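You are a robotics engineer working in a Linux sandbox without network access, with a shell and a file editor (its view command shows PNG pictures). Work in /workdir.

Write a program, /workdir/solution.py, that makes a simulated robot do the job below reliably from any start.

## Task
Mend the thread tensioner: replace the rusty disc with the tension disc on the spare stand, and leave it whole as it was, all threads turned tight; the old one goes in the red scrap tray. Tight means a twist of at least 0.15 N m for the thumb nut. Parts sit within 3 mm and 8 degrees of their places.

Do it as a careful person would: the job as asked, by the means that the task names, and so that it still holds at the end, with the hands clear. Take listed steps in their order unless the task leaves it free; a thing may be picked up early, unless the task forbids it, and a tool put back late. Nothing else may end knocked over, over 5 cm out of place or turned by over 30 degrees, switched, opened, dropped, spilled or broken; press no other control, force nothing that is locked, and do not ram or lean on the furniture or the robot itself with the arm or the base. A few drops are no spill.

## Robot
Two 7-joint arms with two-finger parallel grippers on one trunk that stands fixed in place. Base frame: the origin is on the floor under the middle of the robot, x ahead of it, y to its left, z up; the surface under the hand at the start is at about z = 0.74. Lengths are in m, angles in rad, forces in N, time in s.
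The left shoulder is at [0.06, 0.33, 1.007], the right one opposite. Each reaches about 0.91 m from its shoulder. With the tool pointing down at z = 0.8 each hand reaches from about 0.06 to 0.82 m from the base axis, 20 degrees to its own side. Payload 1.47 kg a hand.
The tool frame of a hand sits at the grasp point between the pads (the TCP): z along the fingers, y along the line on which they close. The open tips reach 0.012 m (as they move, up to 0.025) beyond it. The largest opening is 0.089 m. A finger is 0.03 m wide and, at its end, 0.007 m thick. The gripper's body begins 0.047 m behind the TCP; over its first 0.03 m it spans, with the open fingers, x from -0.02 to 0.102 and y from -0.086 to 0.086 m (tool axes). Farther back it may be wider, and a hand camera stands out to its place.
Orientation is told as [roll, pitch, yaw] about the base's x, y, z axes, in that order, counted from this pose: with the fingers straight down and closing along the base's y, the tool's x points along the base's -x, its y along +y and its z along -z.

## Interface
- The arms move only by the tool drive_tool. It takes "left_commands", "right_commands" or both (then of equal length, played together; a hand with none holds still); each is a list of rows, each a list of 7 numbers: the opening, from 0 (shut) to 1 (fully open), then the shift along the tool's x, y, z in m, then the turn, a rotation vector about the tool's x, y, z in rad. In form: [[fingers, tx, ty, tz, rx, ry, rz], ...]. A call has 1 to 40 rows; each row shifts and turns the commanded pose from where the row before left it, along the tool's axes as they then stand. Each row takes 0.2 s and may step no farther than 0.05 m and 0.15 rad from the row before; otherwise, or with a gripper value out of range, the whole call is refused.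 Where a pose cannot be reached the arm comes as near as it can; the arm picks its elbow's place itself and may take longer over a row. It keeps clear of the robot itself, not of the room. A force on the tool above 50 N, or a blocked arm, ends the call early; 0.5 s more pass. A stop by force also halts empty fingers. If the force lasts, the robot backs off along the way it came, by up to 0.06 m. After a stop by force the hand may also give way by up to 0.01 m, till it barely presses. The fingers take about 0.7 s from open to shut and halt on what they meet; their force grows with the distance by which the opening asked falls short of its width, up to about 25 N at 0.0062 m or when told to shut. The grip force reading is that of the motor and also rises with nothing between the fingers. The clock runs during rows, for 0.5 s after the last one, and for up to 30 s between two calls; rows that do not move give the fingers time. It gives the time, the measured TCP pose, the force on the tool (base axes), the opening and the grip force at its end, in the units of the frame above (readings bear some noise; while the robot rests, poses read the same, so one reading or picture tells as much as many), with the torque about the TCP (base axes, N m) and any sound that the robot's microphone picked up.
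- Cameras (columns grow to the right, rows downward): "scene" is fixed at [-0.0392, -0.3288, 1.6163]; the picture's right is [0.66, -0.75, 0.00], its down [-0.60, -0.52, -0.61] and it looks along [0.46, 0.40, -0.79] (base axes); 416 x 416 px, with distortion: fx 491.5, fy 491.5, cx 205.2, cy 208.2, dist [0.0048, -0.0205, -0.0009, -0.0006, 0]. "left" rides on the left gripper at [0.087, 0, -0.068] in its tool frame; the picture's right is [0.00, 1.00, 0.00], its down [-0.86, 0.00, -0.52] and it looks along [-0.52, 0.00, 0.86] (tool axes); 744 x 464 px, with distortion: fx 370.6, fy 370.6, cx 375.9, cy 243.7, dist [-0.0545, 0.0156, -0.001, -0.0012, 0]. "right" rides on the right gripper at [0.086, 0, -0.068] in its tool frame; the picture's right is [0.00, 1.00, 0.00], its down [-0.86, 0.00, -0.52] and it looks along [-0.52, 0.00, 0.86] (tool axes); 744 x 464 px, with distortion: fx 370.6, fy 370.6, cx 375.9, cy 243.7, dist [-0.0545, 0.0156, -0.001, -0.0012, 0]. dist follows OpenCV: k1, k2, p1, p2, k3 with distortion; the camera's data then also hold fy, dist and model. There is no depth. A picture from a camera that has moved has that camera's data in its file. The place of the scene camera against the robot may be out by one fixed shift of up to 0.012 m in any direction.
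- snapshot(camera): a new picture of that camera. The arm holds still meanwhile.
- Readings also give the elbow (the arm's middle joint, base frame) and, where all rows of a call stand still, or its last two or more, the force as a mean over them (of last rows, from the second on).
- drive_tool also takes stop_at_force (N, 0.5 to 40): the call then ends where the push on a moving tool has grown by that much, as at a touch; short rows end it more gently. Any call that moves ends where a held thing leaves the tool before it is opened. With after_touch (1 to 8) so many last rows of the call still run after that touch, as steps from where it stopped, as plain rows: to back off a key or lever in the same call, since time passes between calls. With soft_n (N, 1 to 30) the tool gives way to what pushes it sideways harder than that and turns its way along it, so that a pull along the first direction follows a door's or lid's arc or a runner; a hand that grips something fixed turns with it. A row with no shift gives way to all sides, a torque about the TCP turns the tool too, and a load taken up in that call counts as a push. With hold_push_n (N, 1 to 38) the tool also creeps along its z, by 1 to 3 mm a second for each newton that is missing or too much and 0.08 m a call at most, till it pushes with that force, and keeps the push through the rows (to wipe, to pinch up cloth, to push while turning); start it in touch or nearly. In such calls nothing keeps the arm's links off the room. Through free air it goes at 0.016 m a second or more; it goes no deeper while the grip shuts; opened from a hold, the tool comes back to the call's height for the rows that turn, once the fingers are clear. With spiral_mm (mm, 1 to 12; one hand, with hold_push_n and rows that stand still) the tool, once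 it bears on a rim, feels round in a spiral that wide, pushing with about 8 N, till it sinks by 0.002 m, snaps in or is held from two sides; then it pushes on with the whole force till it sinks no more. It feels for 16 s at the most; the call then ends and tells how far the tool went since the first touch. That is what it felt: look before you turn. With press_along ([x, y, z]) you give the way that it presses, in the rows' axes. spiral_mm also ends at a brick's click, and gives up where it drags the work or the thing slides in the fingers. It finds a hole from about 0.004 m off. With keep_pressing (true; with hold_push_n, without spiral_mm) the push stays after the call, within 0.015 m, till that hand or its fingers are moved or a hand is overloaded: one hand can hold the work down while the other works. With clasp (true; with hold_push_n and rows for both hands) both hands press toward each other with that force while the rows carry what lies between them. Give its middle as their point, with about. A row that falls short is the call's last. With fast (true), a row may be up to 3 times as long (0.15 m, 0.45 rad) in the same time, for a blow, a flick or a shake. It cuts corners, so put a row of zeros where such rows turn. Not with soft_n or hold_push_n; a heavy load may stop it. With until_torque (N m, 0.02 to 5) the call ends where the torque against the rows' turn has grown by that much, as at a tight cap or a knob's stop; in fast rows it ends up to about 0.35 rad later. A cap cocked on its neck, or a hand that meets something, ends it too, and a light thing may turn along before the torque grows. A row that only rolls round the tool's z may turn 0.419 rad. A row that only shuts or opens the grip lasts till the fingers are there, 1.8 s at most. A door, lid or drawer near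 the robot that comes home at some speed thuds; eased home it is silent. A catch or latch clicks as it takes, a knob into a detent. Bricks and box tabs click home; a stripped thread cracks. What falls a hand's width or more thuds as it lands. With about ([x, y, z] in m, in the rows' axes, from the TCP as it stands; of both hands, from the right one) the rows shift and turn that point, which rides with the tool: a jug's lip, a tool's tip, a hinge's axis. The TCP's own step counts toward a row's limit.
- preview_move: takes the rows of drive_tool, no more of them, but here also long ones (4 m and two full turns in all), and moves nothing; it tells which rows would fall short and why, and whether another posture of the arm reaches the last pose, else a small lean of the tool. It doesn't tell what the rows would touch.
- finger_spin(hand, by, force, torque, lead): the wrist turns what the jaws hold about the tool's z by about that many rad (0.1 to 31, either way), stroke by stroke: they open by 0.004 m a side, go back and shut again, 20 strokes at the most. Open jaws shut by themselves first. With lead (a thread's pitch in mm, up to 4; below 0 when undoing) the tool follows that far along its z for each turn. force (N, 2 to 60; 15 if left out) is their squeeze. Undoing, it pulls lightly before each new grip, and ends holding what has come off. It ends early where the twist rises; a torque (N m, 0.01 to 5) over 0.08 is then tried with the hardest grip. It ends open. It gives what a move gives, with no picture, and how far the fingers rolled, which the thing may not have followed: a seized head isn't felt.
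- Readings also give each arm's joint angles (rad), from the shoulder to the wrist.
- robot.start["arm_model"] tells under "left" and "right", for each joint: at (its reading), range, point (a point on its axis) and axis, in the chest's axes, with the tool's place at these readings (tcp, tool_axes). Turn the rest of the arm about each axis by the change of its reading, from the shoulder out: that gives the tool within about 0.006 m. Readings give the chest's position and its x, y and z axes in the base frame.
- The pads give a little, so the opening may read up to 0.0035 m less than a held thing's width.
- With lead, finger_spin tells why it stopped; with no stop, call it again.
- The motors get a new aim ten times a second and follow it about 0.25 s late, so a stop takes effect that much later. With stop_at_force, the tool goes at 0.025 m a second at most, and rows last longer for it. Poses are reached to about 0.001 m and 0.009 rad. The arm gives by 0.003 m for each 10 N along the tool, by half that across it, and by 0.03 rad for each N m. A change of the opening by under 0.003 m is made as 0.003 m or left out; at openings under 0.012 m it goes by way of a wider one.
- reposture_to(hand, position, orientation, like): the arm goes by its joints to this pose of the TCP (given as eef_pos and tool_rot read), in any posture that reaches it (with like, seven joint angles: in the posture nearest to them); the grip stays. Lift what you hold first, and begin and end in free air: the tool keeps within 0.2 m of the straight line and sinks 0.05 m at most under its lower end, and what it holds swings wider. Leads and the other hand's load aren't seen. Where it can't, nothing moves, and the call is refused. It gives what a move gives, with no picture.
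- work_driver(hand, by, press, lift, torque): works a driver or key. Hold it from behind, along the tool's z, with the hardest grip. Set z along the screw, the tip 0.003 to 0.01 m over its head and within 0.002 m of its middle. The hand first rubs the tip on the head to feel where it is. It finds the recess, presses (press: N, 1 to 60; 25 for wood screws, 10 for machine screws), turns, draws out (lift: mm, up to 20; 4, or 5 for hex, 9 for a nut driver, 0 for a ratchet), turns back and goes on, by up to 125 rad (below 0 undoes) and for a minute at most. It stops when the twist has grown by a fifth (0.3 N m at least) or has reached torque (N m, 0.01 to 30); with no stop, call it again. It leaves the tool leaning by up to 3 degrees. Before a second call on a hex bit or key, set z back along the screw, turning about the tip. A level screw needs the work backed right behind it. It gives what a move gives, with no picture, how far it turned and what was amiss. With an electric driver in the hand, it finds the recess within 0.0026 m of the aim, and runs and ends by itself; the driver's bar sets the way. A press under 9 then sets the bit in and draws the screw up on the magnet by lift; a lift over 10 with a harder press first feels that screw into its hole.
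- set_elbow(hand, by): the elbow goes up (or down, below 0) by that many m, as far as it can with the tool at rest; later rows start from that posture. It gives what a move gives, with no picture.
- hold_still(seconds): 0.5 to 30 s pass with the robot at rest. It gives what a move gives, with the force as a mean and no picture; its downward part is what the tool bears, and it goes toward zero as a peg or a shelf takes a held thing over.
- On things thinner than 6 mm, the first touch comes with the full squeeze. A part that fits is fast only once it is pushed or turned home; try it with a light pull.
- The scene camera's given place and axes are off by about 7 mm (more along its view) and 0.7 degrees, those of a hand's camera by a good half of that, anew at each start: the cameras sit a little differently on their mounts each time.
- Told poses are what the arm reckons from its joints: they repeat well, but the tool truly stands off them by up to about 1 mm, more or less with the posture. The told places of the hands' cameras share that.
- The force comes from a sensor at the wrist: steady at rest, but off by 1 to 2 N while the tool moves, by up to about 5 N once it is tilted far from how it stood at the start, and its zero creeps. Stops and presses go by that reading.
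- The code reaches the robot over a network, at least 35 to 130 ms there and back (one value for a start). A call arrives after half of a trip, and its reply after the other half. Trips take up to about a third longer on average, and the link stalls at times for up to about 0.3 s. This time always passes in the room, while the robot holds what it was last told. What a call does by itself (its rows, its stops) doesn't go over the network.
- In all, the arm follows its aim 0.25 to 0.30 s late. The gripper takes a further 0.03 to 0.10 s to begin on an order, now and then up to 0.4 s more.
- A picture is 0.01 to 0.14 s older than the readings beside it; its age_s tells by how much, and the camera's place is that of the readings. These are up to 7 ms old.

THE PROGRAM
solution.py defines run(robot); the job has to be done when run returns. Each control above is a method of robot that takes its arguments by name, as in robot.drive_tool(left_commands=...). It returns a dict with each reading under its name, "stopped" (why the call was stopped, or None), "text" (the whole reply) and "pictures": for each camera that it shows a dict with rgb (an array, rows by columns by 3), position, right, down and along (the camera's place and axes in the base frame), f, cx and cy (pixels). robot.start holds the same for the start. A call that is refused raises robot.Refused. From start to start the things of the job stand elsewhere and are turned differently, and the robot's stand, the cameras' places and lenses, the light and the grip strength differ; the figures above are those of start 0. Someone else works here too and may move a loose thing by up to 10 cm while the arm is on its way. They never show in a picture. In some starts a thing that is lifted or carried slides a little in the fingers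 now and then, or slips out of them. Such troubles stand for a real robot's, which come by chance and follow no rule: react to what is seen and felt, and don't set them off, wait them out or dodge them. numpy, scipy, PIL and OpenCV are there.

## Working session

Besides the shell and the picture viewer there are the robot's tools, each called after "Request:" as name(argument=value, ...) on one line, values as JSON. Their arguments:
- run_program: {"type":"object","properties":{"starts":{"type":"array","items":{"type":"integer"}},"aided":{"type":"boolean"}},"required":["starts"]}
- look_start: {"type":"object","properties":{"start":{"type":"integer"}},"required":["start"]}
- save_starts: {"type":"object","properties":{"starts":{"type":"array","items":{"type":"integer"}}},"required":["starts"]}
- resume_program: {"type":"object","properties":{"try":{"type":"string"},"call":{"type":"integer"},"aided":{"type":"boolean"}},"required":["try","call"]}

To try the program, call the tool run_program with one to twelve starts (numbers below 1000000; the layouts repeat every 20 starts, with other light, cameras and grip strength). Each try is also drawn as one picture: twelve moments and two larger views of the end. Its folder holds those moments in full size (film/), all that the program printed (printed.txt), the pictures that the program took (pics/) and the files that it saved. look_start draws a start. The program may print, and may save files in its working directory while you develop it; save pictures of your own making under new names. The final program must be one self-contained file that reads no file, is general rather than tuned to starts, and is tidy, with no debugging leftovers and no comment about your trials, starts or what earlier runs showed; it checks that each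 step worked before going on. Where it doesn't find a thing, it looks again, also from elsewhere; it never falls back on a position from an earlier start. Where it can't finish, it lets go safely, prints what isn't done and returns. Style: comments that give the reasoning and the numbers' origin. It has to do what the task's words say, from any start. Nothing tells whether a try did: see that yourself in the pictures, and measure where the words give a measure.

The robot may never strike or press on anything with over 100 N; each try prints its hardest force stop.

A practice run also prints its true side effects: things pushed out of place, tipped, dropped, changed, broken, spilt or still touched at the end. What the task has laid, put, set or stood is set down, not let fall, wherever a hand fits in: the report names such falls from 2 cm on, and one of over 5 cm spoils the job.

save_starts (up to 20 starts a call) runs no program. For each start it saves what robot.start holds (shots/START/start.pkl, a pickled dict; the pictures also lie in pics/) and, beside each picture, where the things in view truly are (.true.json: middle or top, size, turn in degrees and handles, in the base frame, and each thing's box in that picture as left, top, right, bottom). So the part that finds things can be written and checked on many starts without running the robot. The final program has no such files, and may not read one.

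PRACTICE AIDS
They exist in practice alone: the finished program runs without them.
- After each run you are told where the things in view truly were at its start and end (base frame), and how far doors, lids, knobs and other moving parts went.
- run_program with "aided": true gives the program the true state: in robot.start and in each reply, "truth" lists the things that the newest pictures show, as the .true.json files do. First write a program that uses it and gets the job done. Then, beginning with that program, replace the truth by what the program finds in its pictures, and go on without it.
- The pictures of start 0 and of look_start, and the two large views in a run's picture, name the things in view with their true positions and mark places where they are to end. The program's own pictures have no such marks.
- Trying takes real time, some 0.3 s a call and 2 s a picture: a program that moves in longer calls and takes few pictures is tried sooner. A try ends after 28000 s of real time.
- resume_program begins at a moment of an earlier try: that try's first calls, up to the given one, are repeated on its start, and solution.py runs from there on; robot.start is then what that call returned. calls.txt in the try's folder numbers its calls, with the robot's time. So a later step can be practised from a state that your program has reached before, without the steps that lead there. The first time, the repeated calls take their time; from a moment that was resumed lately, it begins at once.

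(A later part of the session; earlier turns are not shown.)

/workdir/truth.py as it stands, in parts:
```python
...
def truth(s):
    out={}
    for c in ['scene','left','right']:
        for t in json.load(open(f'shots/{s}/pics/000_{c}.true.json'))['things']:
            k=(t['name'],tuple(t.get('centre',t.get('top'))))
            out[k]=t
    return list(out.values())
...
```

```bash
cd /workdir && cat vis0.py lib0.py lib1.py exp.py; cat t9.py truth.py show.py
```

```text
import numpy as np, cv2, pickle
from scipy.spatial.transform import Rotation as Ro
from scipy.optimize import least_squares
np.set_printoptions(precision=4,suppress=True,linewidth=200)
class View:
    def __init__(s,pic,mount=np.zeros(6)):
        s.pic=pic
        u,_,vt=np.linalg.svd(np.column_stack([pic['right'],pic['down'],pic['along']]))
        R=u@vt
        s.R=R@Ro.from_rotvec(mount[:3]).as_matrix(); s.o=np.array(pic['position'])+R@mount[3:]
    @property
    def img(s): return s.pic['rgb'].astype(np.float32)
    def project(s,P):
        c=(np.asarray(P)-s.o)@s.R
        x,y=c[...,0]/c[...,2],c[...,1]/c[...,2]
        k1,k2,p1,p2,k3=s.pic['dist']; r2=x*x+y*y
        k=1+r2*(k1+r2*(k2+r2*k3))
        return np.stack([s.pic['f']*(x*k+2*p1*x*y+p2*(r2+2*x*x))+s.pic['cx'],s.pic['fy']*(y*k+p1*(r2+2*y*y)+2*p2*x*y)+s.pic['cy']],-1)
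    def plane(s,c,half,res):
        n=int(round(half/res)); a=np.arange(-n,n+1)*res
        X,Y=np.meshgrid(c[0]+a,c[1]+a,indexing='ij')
        uv=s.project(np.stack([X,Y,np.full_like(X,c[2])],-1)).astype(np.float32)
        return cv2.remap(s.img,uv[...,0],uv[...,1],cv2.INTER_LINEAR)
def spot(v,c,r,search=0.006,res=0.0002,ring=1.5):
    n=int(round(r*ring/res)); a=np.arange(-n,n+1)*res
    d=np.hypot(*np.meshgrid(a,a))
    t=np.clip((r-d)/0.0006+0.5,0,1).astype(np.float32)
    im=v.plane(c,search+n*res,res)[...,2].copy()
    m=cv2.matchTemplate(im,t,cv2.TM_CCOEFF_NORMED)
    i,j=np.unravel_index(m[1:-1,1:-1].argmax(),m[1:-1,1:-1].shape); i+=1;j+=1
    f=lambda a,b,c_:0.5*(a-c_)/min(a-2*b+c_,-1e-9)
    o=(m.shape[0]-1)/2
    return np.array(c)+[(i+f(*m[i-1:i+2,j])-o)*res,(j+f(*m[i,j-1:j+2])-o)*res,0],m[i,j]
import numpy as np, cv2, pickle
from scipy.spatial.transform import Rotation as Ro
np.set_printoptions(precision=4,suppress=True,linewidth=200)
R0=np.diag([-1.,1,-1])
def rot(r,p,y): return Ro.from_euler('xyz',[r,p,y]).as_matrix()@R0
LOG=[]
class Arm:
    def __init__(s,robot,h):
        s.robot=robot;s.h=h;s.r=robot.start;s.g=1.0;s.cp=s.p;s.cR=s.R
    @property
    def p(s): return np.array(s.r[s.h+'_eef_pos'])
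    @property
    def R(s): return rot(*s.r[s.h+'_tool_rot'])
    def __getitem__(s,k): return s.r[s.h+'_'+k]
    def show(s,tag=''):
        print(tag,'t',s.r['t'],s.p,s['tool_rot'],'F',s['ft_force'],'M',s['moment'],'gap',s['finger_gap'],s['grip_force'],(s.r['stopped'] or '').replace('the force on the tool changed by as much as was asked','TOUCH').split('; the commanded')[0])
    def rows(s,rows,**kw):
        s.r=s.robot.drive_tool(**{s.h+'_commands':[[float(x) for x in r] for r in rows]},**kw)
        return s.r
    def go(s,p,R=None,g=None,step=0.04,wait=1,**kw):
        p0,Rc=s.cp,s.cR
        R=Rc if R is None else R
        if g is not None: s.g=g
        rv=Ro.from_matrix(Rc.T@R).as_rotvec()
        d=np.array(p)-p0
        n=max(1,int(np.ceil(max(np.linalg.norm(d)/step,np.linalg.norm(rv)/0.14))))
        rows=[]
        for i in range(n):
            rows.append([s.g,*(Rc.T@d/n),*(rv/n)])
            Rc=Rc@Ro.from_rotvec(rv/n).as_matrix()
        rows+=[[s.g,0,0,0,0,0,0]]*wait
        r=s.rows(rows,**kw)
        s.cp,s.cR=np.array(p,float),R
        if r['stopped'] or np.linalg.norm(s.p-s.cp)>0.006:
            if 'stop_at_force' not in kw: print('   !',r['stopped'],s.p,s.cp)
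            s.cp,s.cR=s.p,s.R
        return r
    def sync(s): s.cp,s.cR=s.p,s.R
    def yaw(s,p,k=0.9):
        sg=1 if s.h=='left' else -1
        return np.arctan2(p[1]-sg*0.33,p[0]-0.06)+sg*k
    def grip(s,g):
        s.g=g
        return s.rows([[g,0,0,0,0,0,0]]*2)
    def snap(s,tag=''):
        r=s.robot.snapshot(camera=s.h)
        pic=dict(r['pictures'][s.h]); pic.update(tag=tag,tcp=s.p,R=s.R,gap=s['finger_gap'],q=s['joint angles'],hand=s.h,truth=r.get('truth'))
        LOG.append(pic)
        return pic
def save(): pickle.dump(LOG,open('log.pkl','wb'))

def things(robot):
    T={}
    for t in robot.start['truth']:
        if 'centre' in t:
            n=t['name']
            if n=='tension disc' and t['centre'][2]<0.78: n='spare'
            T[n]=np.array(t['centre'])
    return T
Z=np.array([0,0,1.])
def tip(gap): return 0.025-0.0516+np.sqrt(0.0516**2-((gap-0.021)/2)**2)
def posture(robot,h,p,R):
    m=robot.start['arm_model'][h]; sg=1 if h=='left' else -1
    def fk(q):
        t=np.array(m['tcp']);A=np.array(m['tool_axes']).T
        for k in range(6,-1,-1):
            M=Ro.from_rotvec(np.array(m['axis'][k])*(q[k]-m['at'][k])).as_matrix()
            t=M@(t-m['point'][k])+m['point'][k];A=M@A
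        return t+robot.start['chest position'],A
    full=lambda x:np.array([x[0],x[1],0,x[2],0,x[3],x[4]])
    def res(x):
        t,A=fk(full(x)); return np.r_[t-p,0.2*Ro.from_matrix(A@R.T).as_rotvec()]
    a=np.arctan2(p[1]-sg*0.33,p[0]-0.06)
    o=least_squares(res,[-sg*a,0.2,2.0,1.0,-2.2])
    return full(o.x),np.linalg.norm(o.fun)
def jump(s,p,R):
    q,e=posture(s.robot,s.h,p,R)
    eul=Ro.from_matrix(R@R0).as_euler('xyz')
    s.r=s.robot.reposture_to(hand=s.h,position=[float(x) for x in p],orientation=[float(x) for x in eul],like=[float(x) for x in q])
    s.cp,s.cR=np.array(p,float),R
    if e>1e-3 or s.r['stopped']: print('jump',s.r['t'],q.round(2),round(e,4),s['joint angles'],(s.p-p)*1000,s.r['stopped'])
Arm.jump=jump
def calibrate(A,P):
    pics=[]
    A.jump(P+0.95*Z,rot(0,0,A.yaw(P,0.9)))
    R=rot(0,0,A.yaw(P,0.5))
    A.go(P+0.90*Z+R[:,1]*0.05,R);pics.append(A.snap('cal'))
    for k,z in [(0.5,0.875),(2.0,0.875),(3.5,0.875),(2.7,0.92),(0.9,0.92),(0.9,0.875)]:
        A.go(P+z*Z,rot(0,0,A.yaw(P,k)));pics.append(A.snap('cal'))
    A.grip(0.1)
    A.go(P+0.858*Z,step=0.001,stop_at_force=3); A.show('touch')
    z0=A.p[2]-tip(A['finger_gap'])-0.842
    A.go(P+0.875*Z)
    loc=np.array([[a*0.024,b*0.064,0.7721] for a in(-1,1) for b in (-1,1)]+[[0,0,0.8421]])
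    rad=[0.004]*4+[0.003]
    x=np.r_[np.zeros(6),P[:2],0]
    pts=lambda x:Ro.from_rotvec([0,0,x[8]]).apply(loc)+[x[6],x[7],z0]
    for it in range(2):
        obs=[]
        for k,p in enumerate(pics):
            v=View(p,x[:6])
            for j in range(5):
                c,sc=spot(v,pts(x)[j],rad[j],0.009 if it==0 else 0.002)
                if sc>0.8: obs.append((k,j,v.project(c),sc))
        def res(x):
            V=[View(p,x[:6]) for p in pics];Q=pts(x)
            return np.concatenate([V[k].project(Q[j])-uv for k,j,uv,_ in obs]+[x[:3]/0.01*.3,x[3:6]/0.005*.3])
        o=least_squares(res,x,loss='soft_l1',f_scale=0.5,x_scale=0.001);x=o.x
    A.mount=x[:6]
    print('cal',len(obs),np.sqrt((o.fun[:-6]**2).mean()),x[:6]*1000,(x[6:8]-P[:2])*1000,x[8],z0)
    return np.array([x[6],x[7],z0])
PEG=np.array([(0.04,-0.07,0.766),(0.04,0,0.766),(0.04,0.07,0.766),(-0.04,0.04,0.766)])
PART={'nut':(0.028,0.829,0.002),'spring':(0.022,0.809,0.002),'collar':(0.026,0.801,0.002),'disc':(0.038,0.795,0.0018),'rusty':(0.038,0.789,-0.001),'new':(0.038,0.789,-0.001)}
def extra(r): return [l for l in r['text'].split('\n') if not l.startswith(('left_','right_','chest','t:'))]
def tr(pic,P=None):
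    return [(t['name'][:6],t['centre'],t['tilt']) for t in pic['truth'] if 'centre' in t and t['size'][0]<0.05]
def settle(A,p,tol=0.0004):
    for i in range(5):
        e=p-A.p
        if np.abs(e).max()<tol: break
        A.go(A.cp+0.7*e)
def pick(A,Q,name,zb,up):
    w,_,c=PART[name]
    p=Q+(zb+c+tip(w))*Z
    A.go(Q+up*Z,g=(w+0.014)/0.089); A.snap('pre_'+name)
    A.go(p,step=0.02); settle(A,p); A.show('at '+name); A.snap('at_'+name)
    A.grip(0); A.show('grip'); A.snap('grip_'+name)
    off=A.p-(Q+zb*Z)
    A.go(A.cp+(up-p[2])*Z,step=0.01); A.show('lifted'); print(tr(A.snap('held_'+name)))
    return off
def place(A,Q,name,zb,ztop,off,up):
    w=PART[name][0]
    p=Q+(ztop+0.003+off[2])*Z
    A.go(Q+up*Z); A.go(p,step=0.02); settle(A,p); A.snap('over_'+name)
    A.go(A.cp+(zb-ztop-0.005)*Z,step=0.002,stop_at_force=5); A.show('down'); print('  short',(A.p-Q-(zb+off[2])*Z)*1000); A.snap('down_'+name)
    A.grip((w+0.014)/0.089)
    A.go(A.cp*[1,1,0]+up*Z,step=0.02); print(tr(A.snap('put_'+name)))
def touch(L,Q,z,tag):
    L.go(Q+(z+0.035)*Z,g=0.05); L.grip(0.05)
    L.go(Q+(z+0.02)*Z,step=0.001,stop_at_force=3)
    print('touch',tag,round((L.p[2]-tip(L['finger_gap'])-Q[2])*1000,2),L['ft_force'])
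    L.go(Q+0.885*Z)
def run(robot):
    L=Arm(robot,'left');Rr=Arm(robot,'right')
    T=things(robot)
    P=T['thumb nut']*[1,1,0]
    Rr.jump(np.array([0.35,-0.45,1.0]),rot(0,0,-1.2))
    P=calibrate(L,P)
    hop=lambda Q,z=0.89,k=0.9:L.jump(Q+z*Z,rot(0,0,L.yaw(Q,k)))
    p=P+(0.831+tip(0.028))*Z
    L.go(P+0.875*Z,g=0.45)
    for k in [0.9,2.47,4.04,0.9]:
        L.go(p,rot(0,0,L.yaw(P,k)),g=0.45); settle(L,p)
        L.r=robot.hold_still(seconds=1); f0=np.array(L['ft_force'])
        L.grip(0); L.r=robot.hold_still(seconds=1)
        print('centre',k,L.R.T@(L.p-p)*1000,L.R.T@(L['ft_force']-f0),L['tool_rot']); L.grip(0.45)
    L.grip(0)
    for i in range(4):
        L.r=robot.finger_spin(hand='left',by=-31,force=20,lead=-1.25); L.show('spin'); print(extra(L.r))
        if L['finger_gap']<0.03: break
    L.sync(); L.g=0
    L.go(L.cp+0.02*Z,step=0.004); L.snap('held_nut')
    off=np.array([0,0,0.002+tip(0.028)])
    Q=P+[0,0.25,0]+PEG[1]*[1,1,0]
    hop(Q); L.go(Q+0.82*Z); v=View(L.snap('peg'),L.mount)
    c,sc=spot(v,Q+0.767*Z,0.003,0.005,ring=1.8); print('peg',(c-Q)*1000,sc); Q=c-0.767*Z
    place(L,Q,'nut',0.761,0.768,off,0.83); L.go(L.cp*[1,1,0]+0.89*Z)
    touch(L,Q+[0,0.07,0],0.768,'pin'); touch(L,Q+[-0.07,-0.03,0],0.748,'board')
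    hop(P); touch(L,P,0.842,'post'); touch(L,P+[-0.024,-0.064,0],0.772,'screw')
    hop(Q,k=2.47); p=Q+(0.761+off[2])*Z
    L.go(p,g=0.47); settle(L,p); L.grip(0); L.show('g1'); L.grip(0.47)
    L.go(p,rot(0,0,L.yaw(Q))); settle(L,p); L.grip(0); L.show('g2')
    L.go(L.cp*[1,1,0]+0.89*Z); print(tr(L.snap('held_nut'))[-2:],L.p)
    hop(P)
    for d in [(0,0),(.7,0),(-.7,0),(1.4,0),(-1.4,0),(0,.7),(0,-.7),(0,1.4),(0,-1.4)]:
        p=P+(0.845+off[2])*Z+L.cR[:,:2]@d/1000; L.go(p); settle(L,p); a=L.R.T@(L.p-P)*1000
        L.go(L.cp-0.012*Z,step=0.001,stop_at_force=8)
        print('try',d,a[:2],(L.R.T@(L.p-P)*1000)[:2],'z',round((L.p-P-off)[2]*1000,1),L.R.T@L['ft_force'],[t for t in tr(L.snap('down_nut')) if t[0]=='thumb '])
        L.go(L.cp*[1,1,0]+p[2]*Z)
    p=P+(0.845+off[2])*Z+L.cR[:,:2]@[2.2,0]/1000; L.go(p); settle(L,p)
    L.go(L.cp-0.012*Z,step=0.001,stop_at_force=3); L.show('rim')
    L.rows([[0,0,0,0,0,0,0]]*3,hold_push_n=8,spiral_mm=4); L.show('spiral'); print(extra(L.r),(L.R.T@(L.p-P)*1000)[:2],'z',round((L.p-P-off)[2]*1000,1),[t for t in tr(L.snap('down_nut')) if t[0]=='thumb '])
    for i in range(4):
        L.r=robot.finger_spin(hand='left',by=31,force=20,lead=1.25,torque=0.25); L.show('spin'); print(extra(L.r))
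        print([t for t in tr(L.snap('down_nut')) if t[0]=='thumb '])
        if L.r['stopped']: break
    L.sync(); L.g=0.5
    L.go(L.cp+0.05*Z); print(tr(L.snap('end')))
    save()
import pickle,time
exec(open('src/a_head.py').read()+open('src/b_vision.py').read())
from truth import truth
np.set_printoptions(precision=1,suppress=True,linewidth=200)
R0=np.diag([-1.,1,-1])
for s in range(20):
    st=pickle.load(open(f'shots/{s}/start.pkl','rb'));T={}
    for t in truth(s):
        if 'centre' in t: T['spare' if t['name']=='tension disc' and t['centre'][2]<.78 else t['name']]=np.array(t['centre'])
    P=T['thumb nut']
    for h in ['left','right']:
        v=View(st['pictures'][h],np.array(st[h+'_eef_pos']),R0,0.089,np.zeros(6));t0=time.time()
        e=lambda a,b:'   None   ' if a is None else '%4.0f %4.0f '%tuple((a-b)[:2]*1000)
        a=find_tensioner(v,0.74);b=find_pegs(v,0.74);c=find_tray(v,0.74);d=find_spare(v,0.74,[P*FLAT+.74*UP])
        m=Map(v,0.771);m2=Map(v,0.749);m3=Map(v,0.767)
        sc=[x[0] for x in m.matches(m.grey,PLATE_SIZE,2)+m2.matches(m2.dark,BOARD_SIZE,2)+m3.matches(m3.shiny,0.038,3)]
        print(s,h[0],'|',e(a and a[0],P),'|',e(None if b is None else b[0],P+[0.04,0.18,0]),'|',e(c,T['scrap tray']),'|',e(d,T['spare']),'|',' '.join('%.2f'%x for x in sc))
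import json,glob,pickle
import numpy as np
def truth(s):
    out={}
    for c in ['scene','left','right']:
        for t in json.load(open(f'shots/{s}/pics/000_{c}.true.json'))['things']:
            k=(t['name'],tuple(t.get('centre',t.get('top'))))
            out[k]=t
    return list(out.values())
if __name__=='__main__':
  for s in range(20):
    st=pickle.load(open(f'shots/{s}/start.pkl','rb'))
    print('---',s,st['left_eef_pos'],st['right_eef_pos'],st['chest position'], st['pictures']['scene']['position'])
    for t in sorted(truth(s),key=lambda t:(t.get('centre',t.get('top'))[:2],t.get('centre',t.get('top'))[2])):
        print('  ',t['name'],t.get('centre',t.get('top')),t['size'],t['yaw'],t.get('foot_top_z'))
import cv2,numpy as np,pickle,sys
L=pickle.load(open(sys.argv[1]+'/log.pkl','rb'))
pre=tuple(sys.argv[2].split(','))
ims=[]
for i,p in enumerate(L):
    if p['tag'].startswith(pre):
        im=cv2.resize(p['rgb'][200:420,265:495,::-1],None,fx=1.4,fy=1.4,interpolation=cv2.INTER_CUBIC)
        im=np.clip(im*1.5,0,255).astype(np.uint8)
        cv2.putText(im,f"{i} {p['tag']}",(3,14),0,0.5,(0,255,255),1); ims.append(im)
n=5
while len(ims)%n: ims.append(ims[0]*0)
cv2.imwrite('pics/a.png',np.vstack([np.hstack(ims[i:i+n]) for i in range(0,len(ims),n)]))
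```

View /workdir/start0/pics/000_scene.png

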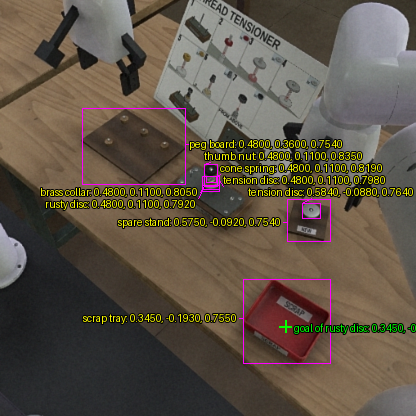

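View /workdir/start0/pics/000_left.png

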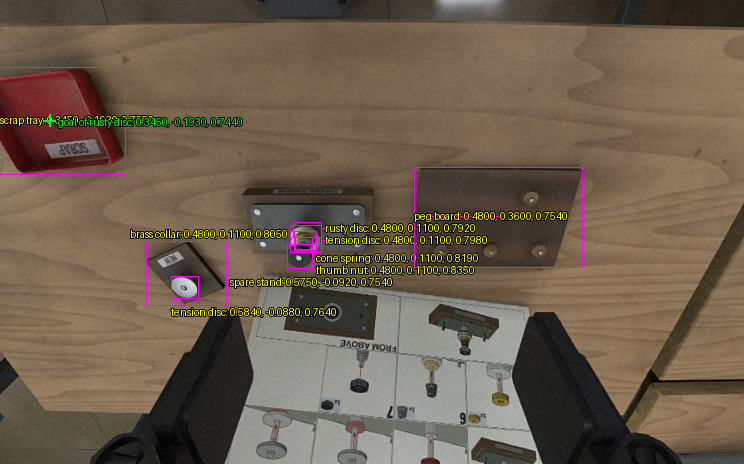

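```bash
cd /workdir && python3 - <<'E'
from truth import truth
import numpy as np, pickle
np.set_printoptions(precision=3,suppress=True,linewidth=200)
for s in range(20):
    T={}
    for t in truth(s):
        if 'centre' in t: T['spare' if t['name']=='tension disc' and t['centre'][2]<.78 else t['name']]=(np.array(t['centre']),t['yaw'])
    st=pickle.load(open(f'shots/{s}/start.pkl','rb'))
    sh=np.array([0.06,0.33]); shr=np.array([0.06,-0.33])
    d=lambda k:np.linalg.norm(T[k][0][:2]-sh)
    print(s,'post',T['thumb nut'][0][:2],'%.2f'%d('thumb nut'),'spare',T['spare'][0][:2],'%.2f'%d('spare'),'tray',T['scrap tray'][0][:2],T['scrap tray'][1],'%.2f'%d('scrap tray'),'L',st['left_eef_pos'],'R',st['right_eef_pos'],st['chest position'])
print(T.keys())
for t in truth(0): print(t)
E
python3 show.py runs/006_start15 pre_,at_,held_,over_,put_; cat runs/007_start0/printed.txt | cut -c1-260
```

```text
0 post [0.48 0.11] 0.47 spare [ 0.584 -0.088] 0.67 tray [ 0.345 -0.193] -85.0 0.60 L [0.3353, 0.2019, 1.1251] R [0.4366, -0.1536, 1.0399] [0.0, 0.0001, 1.0072]
1 post [0.58 0.21] 0.53 spare [0.603 0.053] 0.61 tray [ 0.515 -0.128] -117.0 0.65 L [0.3682, 0.2792, 1.0785] R [0.3861, -0.064, 1.0598] [-0.0002, -0.0001, 1.007]
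2 post [0.43 0.11] 0.43 spare [ 0.538 -0.086] 0.63 tray [ 0.353 -0.123] -121.0 0.54 L [0.3299, 0.2121, 1.1264] R [0.3833, -0.0798, 1.0649] [-0.0, 0.0001, 1.007]
3 post [0.43 0.21] 0.39 spare [ 0.489 -0.027] 0.56 tray [ 0.289 -0.09 ] -84.0 0.48 L [0.4339, 0.47, 1.0296] R [0.4603, -0.0506, 1.1284] [0.0, 0.0, 1.0071]
4 post [0.48 0.16] 0.45 spare [0.451 0.016] 0.50 tray [ 0.366 -0.149] -97.0 0.57 L [0.5168, 0.3057, 1.0294] R [0.4449, -0.1282, 1.0354] [0.0001, 0.0, 1.0069]
5 post [0.43 0.16] 0.41 spare [ 0.491 -0.028] 0.56 tray [ 0.365 -0.176] -86.0 0.59 L [0.3768, 0.2686, 1.1138] R [0.3867, -0.0628, 1.1047] [-0.0, 0.0001, 1.0069]
6 post [0.43 0.21] 0.39 spare [0.41  0.073] 0.43 tray [ 0.464 -0.136] -70.0 0.62 L [0.3883, 0.2532, 1.0572] R [0.3807, -0.0864, 1.0952] [-0.0001, 0.0001, 1.0068]
7 post [0.48 0.11] 0.47 spare [ 0.577 -0.07 ] 0.65 tray [ 0.419 -0.125] -108.0 0.58 L [0.4052, 0.2237, 1.0398] R [0.3697, -0.129, 1.1201] [0.0, 0.0001, 1.007]
8 post [0.43 0.06] 0.46 spare [ 0.543 -0.139] 0.67 tray [ 0.359 -0.185] -91.0 0.60 L [0.4106, 0.2141, 1.0624] R [0.4217, -0.1908, 1.046] [-0.0001, 0.0002, 1.0068]
9 post [0.48 0.16] 0.45 spare [0.553 0.01 ] 0.59 tray [ 0.395 -0.135] -63.0 0.57 L [0.4361, 0.3082, 1.045] R [0.3816, -0.0896, 1.084] [0.0, 0.0, 1.0071]
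10 post [0.53 0.06] 0.54 spare [ 0.635 -0.174] 0.76 tray [ 0.417 -0.211] -94.0 0.65 L [0.4231, 0.1881, 1.0255] R [0.4156, -0.2035, 1.0761] [-0.0001, 0.0001, 1.007]
11 post [0.43 0.21] 0.39 spare [0.513 0.088] 0.51 tray [ 0.427 -0.094] -110.0 0.56 L [0.4019, 0.392, 1.1074] R [0.46, -0.0542, 1.1151] [0.0001, -0.0, 1.007]
12 post [0.43 0.16] 0.41 spare [ 0.493 -0.044] 0.57 tray [ 0.304 -0.084] -74.0 0.48 L [0.3974, 0.357, 1.0812] R [0.4614, -0.0374, 1.0274] [-0.0, -0.0, 1.0072]
13 post [0.58 0.06] 0.59 spare [ 0.644 -0.139] 0.75 tray [ 0.452 -0.247] -75.0 0.70 L [0.3603, 0.1539, 1.1231] R [0.4265, -0.1803, 1.0677] [0.0002, 0.0001, 1.0072]
14 post [0.53 0.21] 0.49 spare [0.57  0.068] 0.57 tray [ 0.469 -0.087] -66.0 0.58 L [0.2741, 0.6685, 1.0424] R [0.4606, -0.0442, 1.1039] [0.0001, 0.0, 1.0069]
15 post [0.53 0.21] 0.49 spare [0.569 0.061] 0.58 tray [0.409 0.014] -89.0 0.47 L [0.4219, 0.4168, 1.0292] R [0.4622, -0.0317, 1.0274] [0.0001, 0.0, 1.007]
16 post [0.53 0.06] 0.54 spare [ 0.623 -0.082] 0.70 tray [ 0.402 -0.099] -64.0 0.55 L [0.3636, 0.1463, 1.1206] R [0.434, -0.1618, 1.0519] [-0.0002, 0.0, 1.0069]
17 post [0.43 0.11] 0.43 spare [ 0.529 -0.028] 0.59 tray [ 0.379 -0.195] -66.0 0.61 L [0.3452, 0.1851, 1.1313] R [0.4423, -0.1368, 1.031] [-0.0002, 0.0001, 1.007]
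18 post [0.53 0.06] 0.54 spare [ 0.59  -0.144] 0.71 tray [ 0.426 -0.181] -54.0 0.63 L [0.4329, 0.1639, 1.0408] R [0.3685, -0.1339, 1.0965] [0.0, 0.0, 1.0069]
19 post [0.43 0.06] 0.46 spare [ 0.541 -0.11 ] 0.65 tray [ 0.34  -0.218] -80.0 0.62 L [0.4198, 0.1937, 1.072] R [0.4226, -0.1891, 1.0791] [-0.0, -0.0001, 1.0068]
dict_keys(['felt washer', 'spare', 'tension disc', 'brass collar', 'cone spring', 'thumb nut', 'rusty disc', 'scrap tray', 'peg board', 'spare stand', 'leaflet'])
{'name': 'tension disc', 'centre': [0.584, -0.088, 0.764], 'size': [0.038, 0.038, 0.006], 'yaw': -65.0, 'tilt': 0, 'foot_top_z': [0.761, 0.767], 'box': [418, 247, 453, 277]}
{'name': 'tension disc', 'centre': [0.48, 0.11, 0.798], 'size': [0.038, 0.038, 0.006], 'yaw': -90.0, 'tilt': 0, 'foot_top_z': [0.795, 0.801], 'box': [644, 167, 691, 208]}
{'name': 'brass collar', 'centre': [0.48, 0.11, 0.805], 'size': [0.026, 0.026, 0.008], 'yaw': -90.0, 'tilt': 0, 'foot_top_z': [0.801, 0.809], 'box': [654, 175, 691, 207]}
{'name': 'cone spring', 'centre': [0.48, 0.11, 0.819], 'size': [0.022, 0.022, 0.02], 'yaw': -90.0, 'tilt': 0, 'foot_top_z': [0.809, 0.829], 'box': [663, 182, 695, 207]}
{'name': 'thumb nut', 'centre': [0.48, 0.11, 0.835], 'size': [0.028, 0.028, 0.013], 'yaw': -90.0, 'tilt': 0, 'foot_top_z': [0.829, 0.842], 'box': [677, 189, 721, 225]}
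{'name': 'rusty disc', 'centre': [0.48, 0.11, 0.792], 'size': [0.038, 0.038, 0.006], 'yaw': -90.0, 'tilt': 0, 'foot_top_z': [0.789, 0.795], 'box': [640, 164, 679, 202]}
{'name': 'red scrap tray', 'top': [0.345, -0.193, 0.744], 'size': [0.12, 0.1], 'yaw': -85.0}
{'name': 'scrap tray', 'centre': [0.345, -0.193, 0.755], 'size': [0.13, 0.11, 0.03], 'yaw': -85.0, 'tilt': 0, 'foot_top_z': [0.74, 0.77], 'box': [234, -6, 411, 90]}
{'name': 'spare stand', 'centre': [0.575, -0.092, 0.754], 'size': [0.08, 0.09, 0.028], 'yaw': -65.0, 'tilt': 0, 'foot_top_z': [0.74, 0.768], 'box': [381, 198, 476, 288]}
{'name': 'peg board', 'centre': [0.48, 0.36, 0.754], 'size': [0.21, 0.15, 0.028], 'yaw': -90.0, 'tilt': 0, 'foot_top_z': [0.74, 0.768], 'box': [727, 157, 768, 233]}
touch t 24.2 [0.4805 0.1099 0.8665] [-0.002, -0.005, 0.415] F [-0.6, -0.1, 0.7] M [0.02, -0.08, 0.01] gap 0.0086 0.1 stopped in row 12 (left hand): TOUCH
cal 31 0.37100680312360457 [-2.9299 -3.3203 -0.6449 -1.6483  0.2832 -8.8243] [-0.3198 -0.7021] -0.005695759332975811 -0.00012616518928576514
centre 0.9 [-0.3015  0.6343 -0.0452] [ 1.0323  1.6584 -1.8879] [0.003, 0.007, 0.416]
centre 2.47 [ 0.0865 -0.201  -0.1466] [ 0.1602 -0.3618 -0.6029] [0.007, -0.002, 1.986]
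centre 4.04 [-0.2267 -0.4308 -0.2426] [-0.3766 -0.3858 -0.0966] [-0.002, -0.007, -2.724]
centre 0.9 [-0.76    0.4288 -0.2482] [ 1.3428  1.9208 -1.381 ] [0.005, 0.007, 0.422]
spin t 140.3 [0.4795 0.1097 0.8594] [0.0, -0.015, -0.808] F [-0.5, 0.2, 0.1] M [-0.03, -0.07, 0.0] gap 0.0418 0.0 
['fingers rolled: -17.628', 'strokes: 6']
spin t 213.5 [0.4789 0.1107 0.8628] [0.009, -0.014, -0.977] F [-0.8, 0.1, 0.2] M [-0.01, -0.13, 0.0] gap 0.041 0.2 
['fingers rolled: -15.533', 'strokes: 6']
spin t 243.8 [0.4792 0.1105 0.8698] [0.012, -0.017, -0.977] F [-0.6, 0.0, 0.1] M [0.0, -0.1, 0.0] gap 0.0274 25.1 it has come off its thread and is still held
['fingers rolled: -6.283', 'strokes: 3', 'stopped: it has come off its thread and is still held']
peg [  0.1298  -0.4212 767.    ] 0.79773086
down t 257.7 [0.5201 0.3588 0.7886] [-0.002, 0.0, 0.965] F [-0.7, -0.3, 0.5] M [0.04, -0.09, 0.0] gap 0.0274 24.8 stopped in row 8 (left hand): TOUCH
  short [ 0.29   -0.0767  0.845 ]
[('tensio', [0.584, -0.088, 0.764], 0), ('tensio', [0.48, 0.11, 0.798], 0), ('brass ', [0.48, 0.11, 0.805], 0), ('cone s', [0.48, 0.11, 0.819], 0), ('thumb ', [0.521, 0.359, 0.768], 0), ('rusty ', [0.48, 0.11, 0.792], 0)]
touch pin 766.27 [-0.6, 0.1, 0.5]
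touch board 749.17 [-0.7, 0.0, 0.1]
touch post 841.77 [-0.3, 0.5, 0.6]
   ! None [0.4619 0.0486 0.8173] [0.4557 0.0453 0.8069]
touch screw 793.74 [-2.7, 1.8, 5.2]
g1 t 296.3 [0.5203 0.3592 0.7888] [0.004, 0.002, 2.531] F [-0.3, -1.2, 2.5] M [0.05, -0.09, 0.01] gap 0.0274 25.2 
g2 t 306.9 [0.5193 0.3587 0.7871] [0.0, 0.0, 0.963] F [-0.7, -0.5, 0.1] M [0.07, -0.09, 0.01] gap 0.0266 25.0 
[('thumb ', [0.521, 0.36, 0.871], 0), ('rusty ', [0.48, 0.11, 0.792], 0)] [0.5199 0.3587 0.8907]
try (0, 0) [ 0.0725 -3.4541] [ 0.143  -3.8432] z 840.9 [ 1.1377  0.3942 -0.1016] [('thumb ', [0.481, 0.109, 0.848], 1)]
try (0.7, 0) [ 0.9346 -4.1631] [ 0.6407 -3.7301] z 840.4 [ 0.5081  0.3332 -0.3013] [('thumb ', [0.48, 0.109, 0.848], 1)]
try (-0.7, 0) [-0.4148 -3.3398] [-0.8118 -4.1591] z 841.5 [ 0.1724 -0.1452 -0.6994] [('thumb ', [0.482, 0.109, 0.849], 1)]
try (1.4, 0) [ 1.5642 -4.1038] [ 1.6256 -1.998 ] z 841.1 [ 0.6504  0.5067 -0.101 ] [('thumb ', [0.48, 0.109, 0.848], 1)]
try (-1.4, 0) [-1.2573 -3.1666] [-1.4205 -3.7718] z 841.3 [ 0.7511 -0.2169 -0.6991] [('thumb ', [0.482, 0.11, 0.849], 1)]
try (0, 0.7) [ 0.1651 -2.4272] [ 2.5288 -1.3665] z 835.5 [ 3.7679  0.8891 -4.9943] [('thumb ', [0.48, 0.11, 0.843], 0)]
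try (0, -0.7) [ 0.5585 -4.5501] [ 0.6603 -2.5344] z 840.8 [ 0.7419  0.5472 -0.1011] [('thumb ', [0.481, 0.109, 0.848], 0)]
try (0, 1.4) [ 0.2982 -1.4952] [ 0.6433 -4.4523] z 835.6 [ 2.3218 -1.0785 -4.1936] [('thumb ', [0.48, 0.11, 0.843], 0)]
try (0, -1.4) [ 0.1013 -4.7498] [ 0.04   -3.3569] z 841.2 [ 0.4167  0.2935 -0.2006] [('thumb ', [0.482, 0.108, 0.848], 0)]
rim t 388.1 [0.4782 0.1083 0.8676] [-0.002, 0.0, 0.417] F [-0.7, 0.1, 0.1] M [0.02, -0.11, 0.0] gap 0.0266 25.0 stopped in row 7 (left hand): TOUCH
spiral t 390.9 [0.4786 0.1094 0.8622] [-0.004, -0.002, 0.417] F [0.6, 0.0, 0.6] M [-0.04, -0.08, 0.02] gap 0.0266 24.9 stopped in row 3 (left hand): it sank and bears again, or is held from two sides
["left joints allow a turn about the tool's z of: [0.873, -5.411]", 'the left tool went since the first touch: [-0.0001, 0.0011, -0.0053]', 'stopped in row 3 (left hand): it sank and bears again, or is held from two sides; the commanded pose is now the measure
spin t 451.1 [0.4798 0.1098 0.8587] [-0.003, -0.002, -0.11] F [-0.3, -0.3, 0.1] M [0.03, -0.04, 0.01] gap 0.041 0.0 
['fingers rolled: 16.232', 'strokes: 6']
[('thumb ', [0.48, 0.11, 0.84], 0)]
spin t 510.7 [0.4791 0.1095 0.8552] [0.002, 0.014, -0.113] F [0.2, 0.2, 0.2] M [-0.04, 0.03, 0.01] gap 0.041 0.0 
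['fingers rolled: 15.708', 'strokes: 6']
[('thumb ', [0.48, 0.11, 0.836], 0)]
spin t 545.5 [0.4799 0.1102 0.8536] [0.012, 0.007, 1.072] F [0.0, 0.1, 0.4] M [-0.01, 0.0, 0.01] gap 0.041 0.1 the twist at the wrist rose to the torque asked for
['fingers rolled: 5.428', 'strokes: 4', 'stopped: the twist at the wrist rose to the torque asked for']
[('thumb ', [0.48, 0.11, 0.835], 0)]
[('tensio', [0.584, -0.088, 0.764], 0), ('tensio', [0.48, 0.11, 0.798], 0), ('brass ', [0.48, 0.11, 0.805], 0), ('cone s', [0.48, 0.11, 0.819], 0), ('thumb ', [0.48, 0.11, 0.835], 0), ('rusty ', [0.48, 0.11, 0.792], 0)]
```

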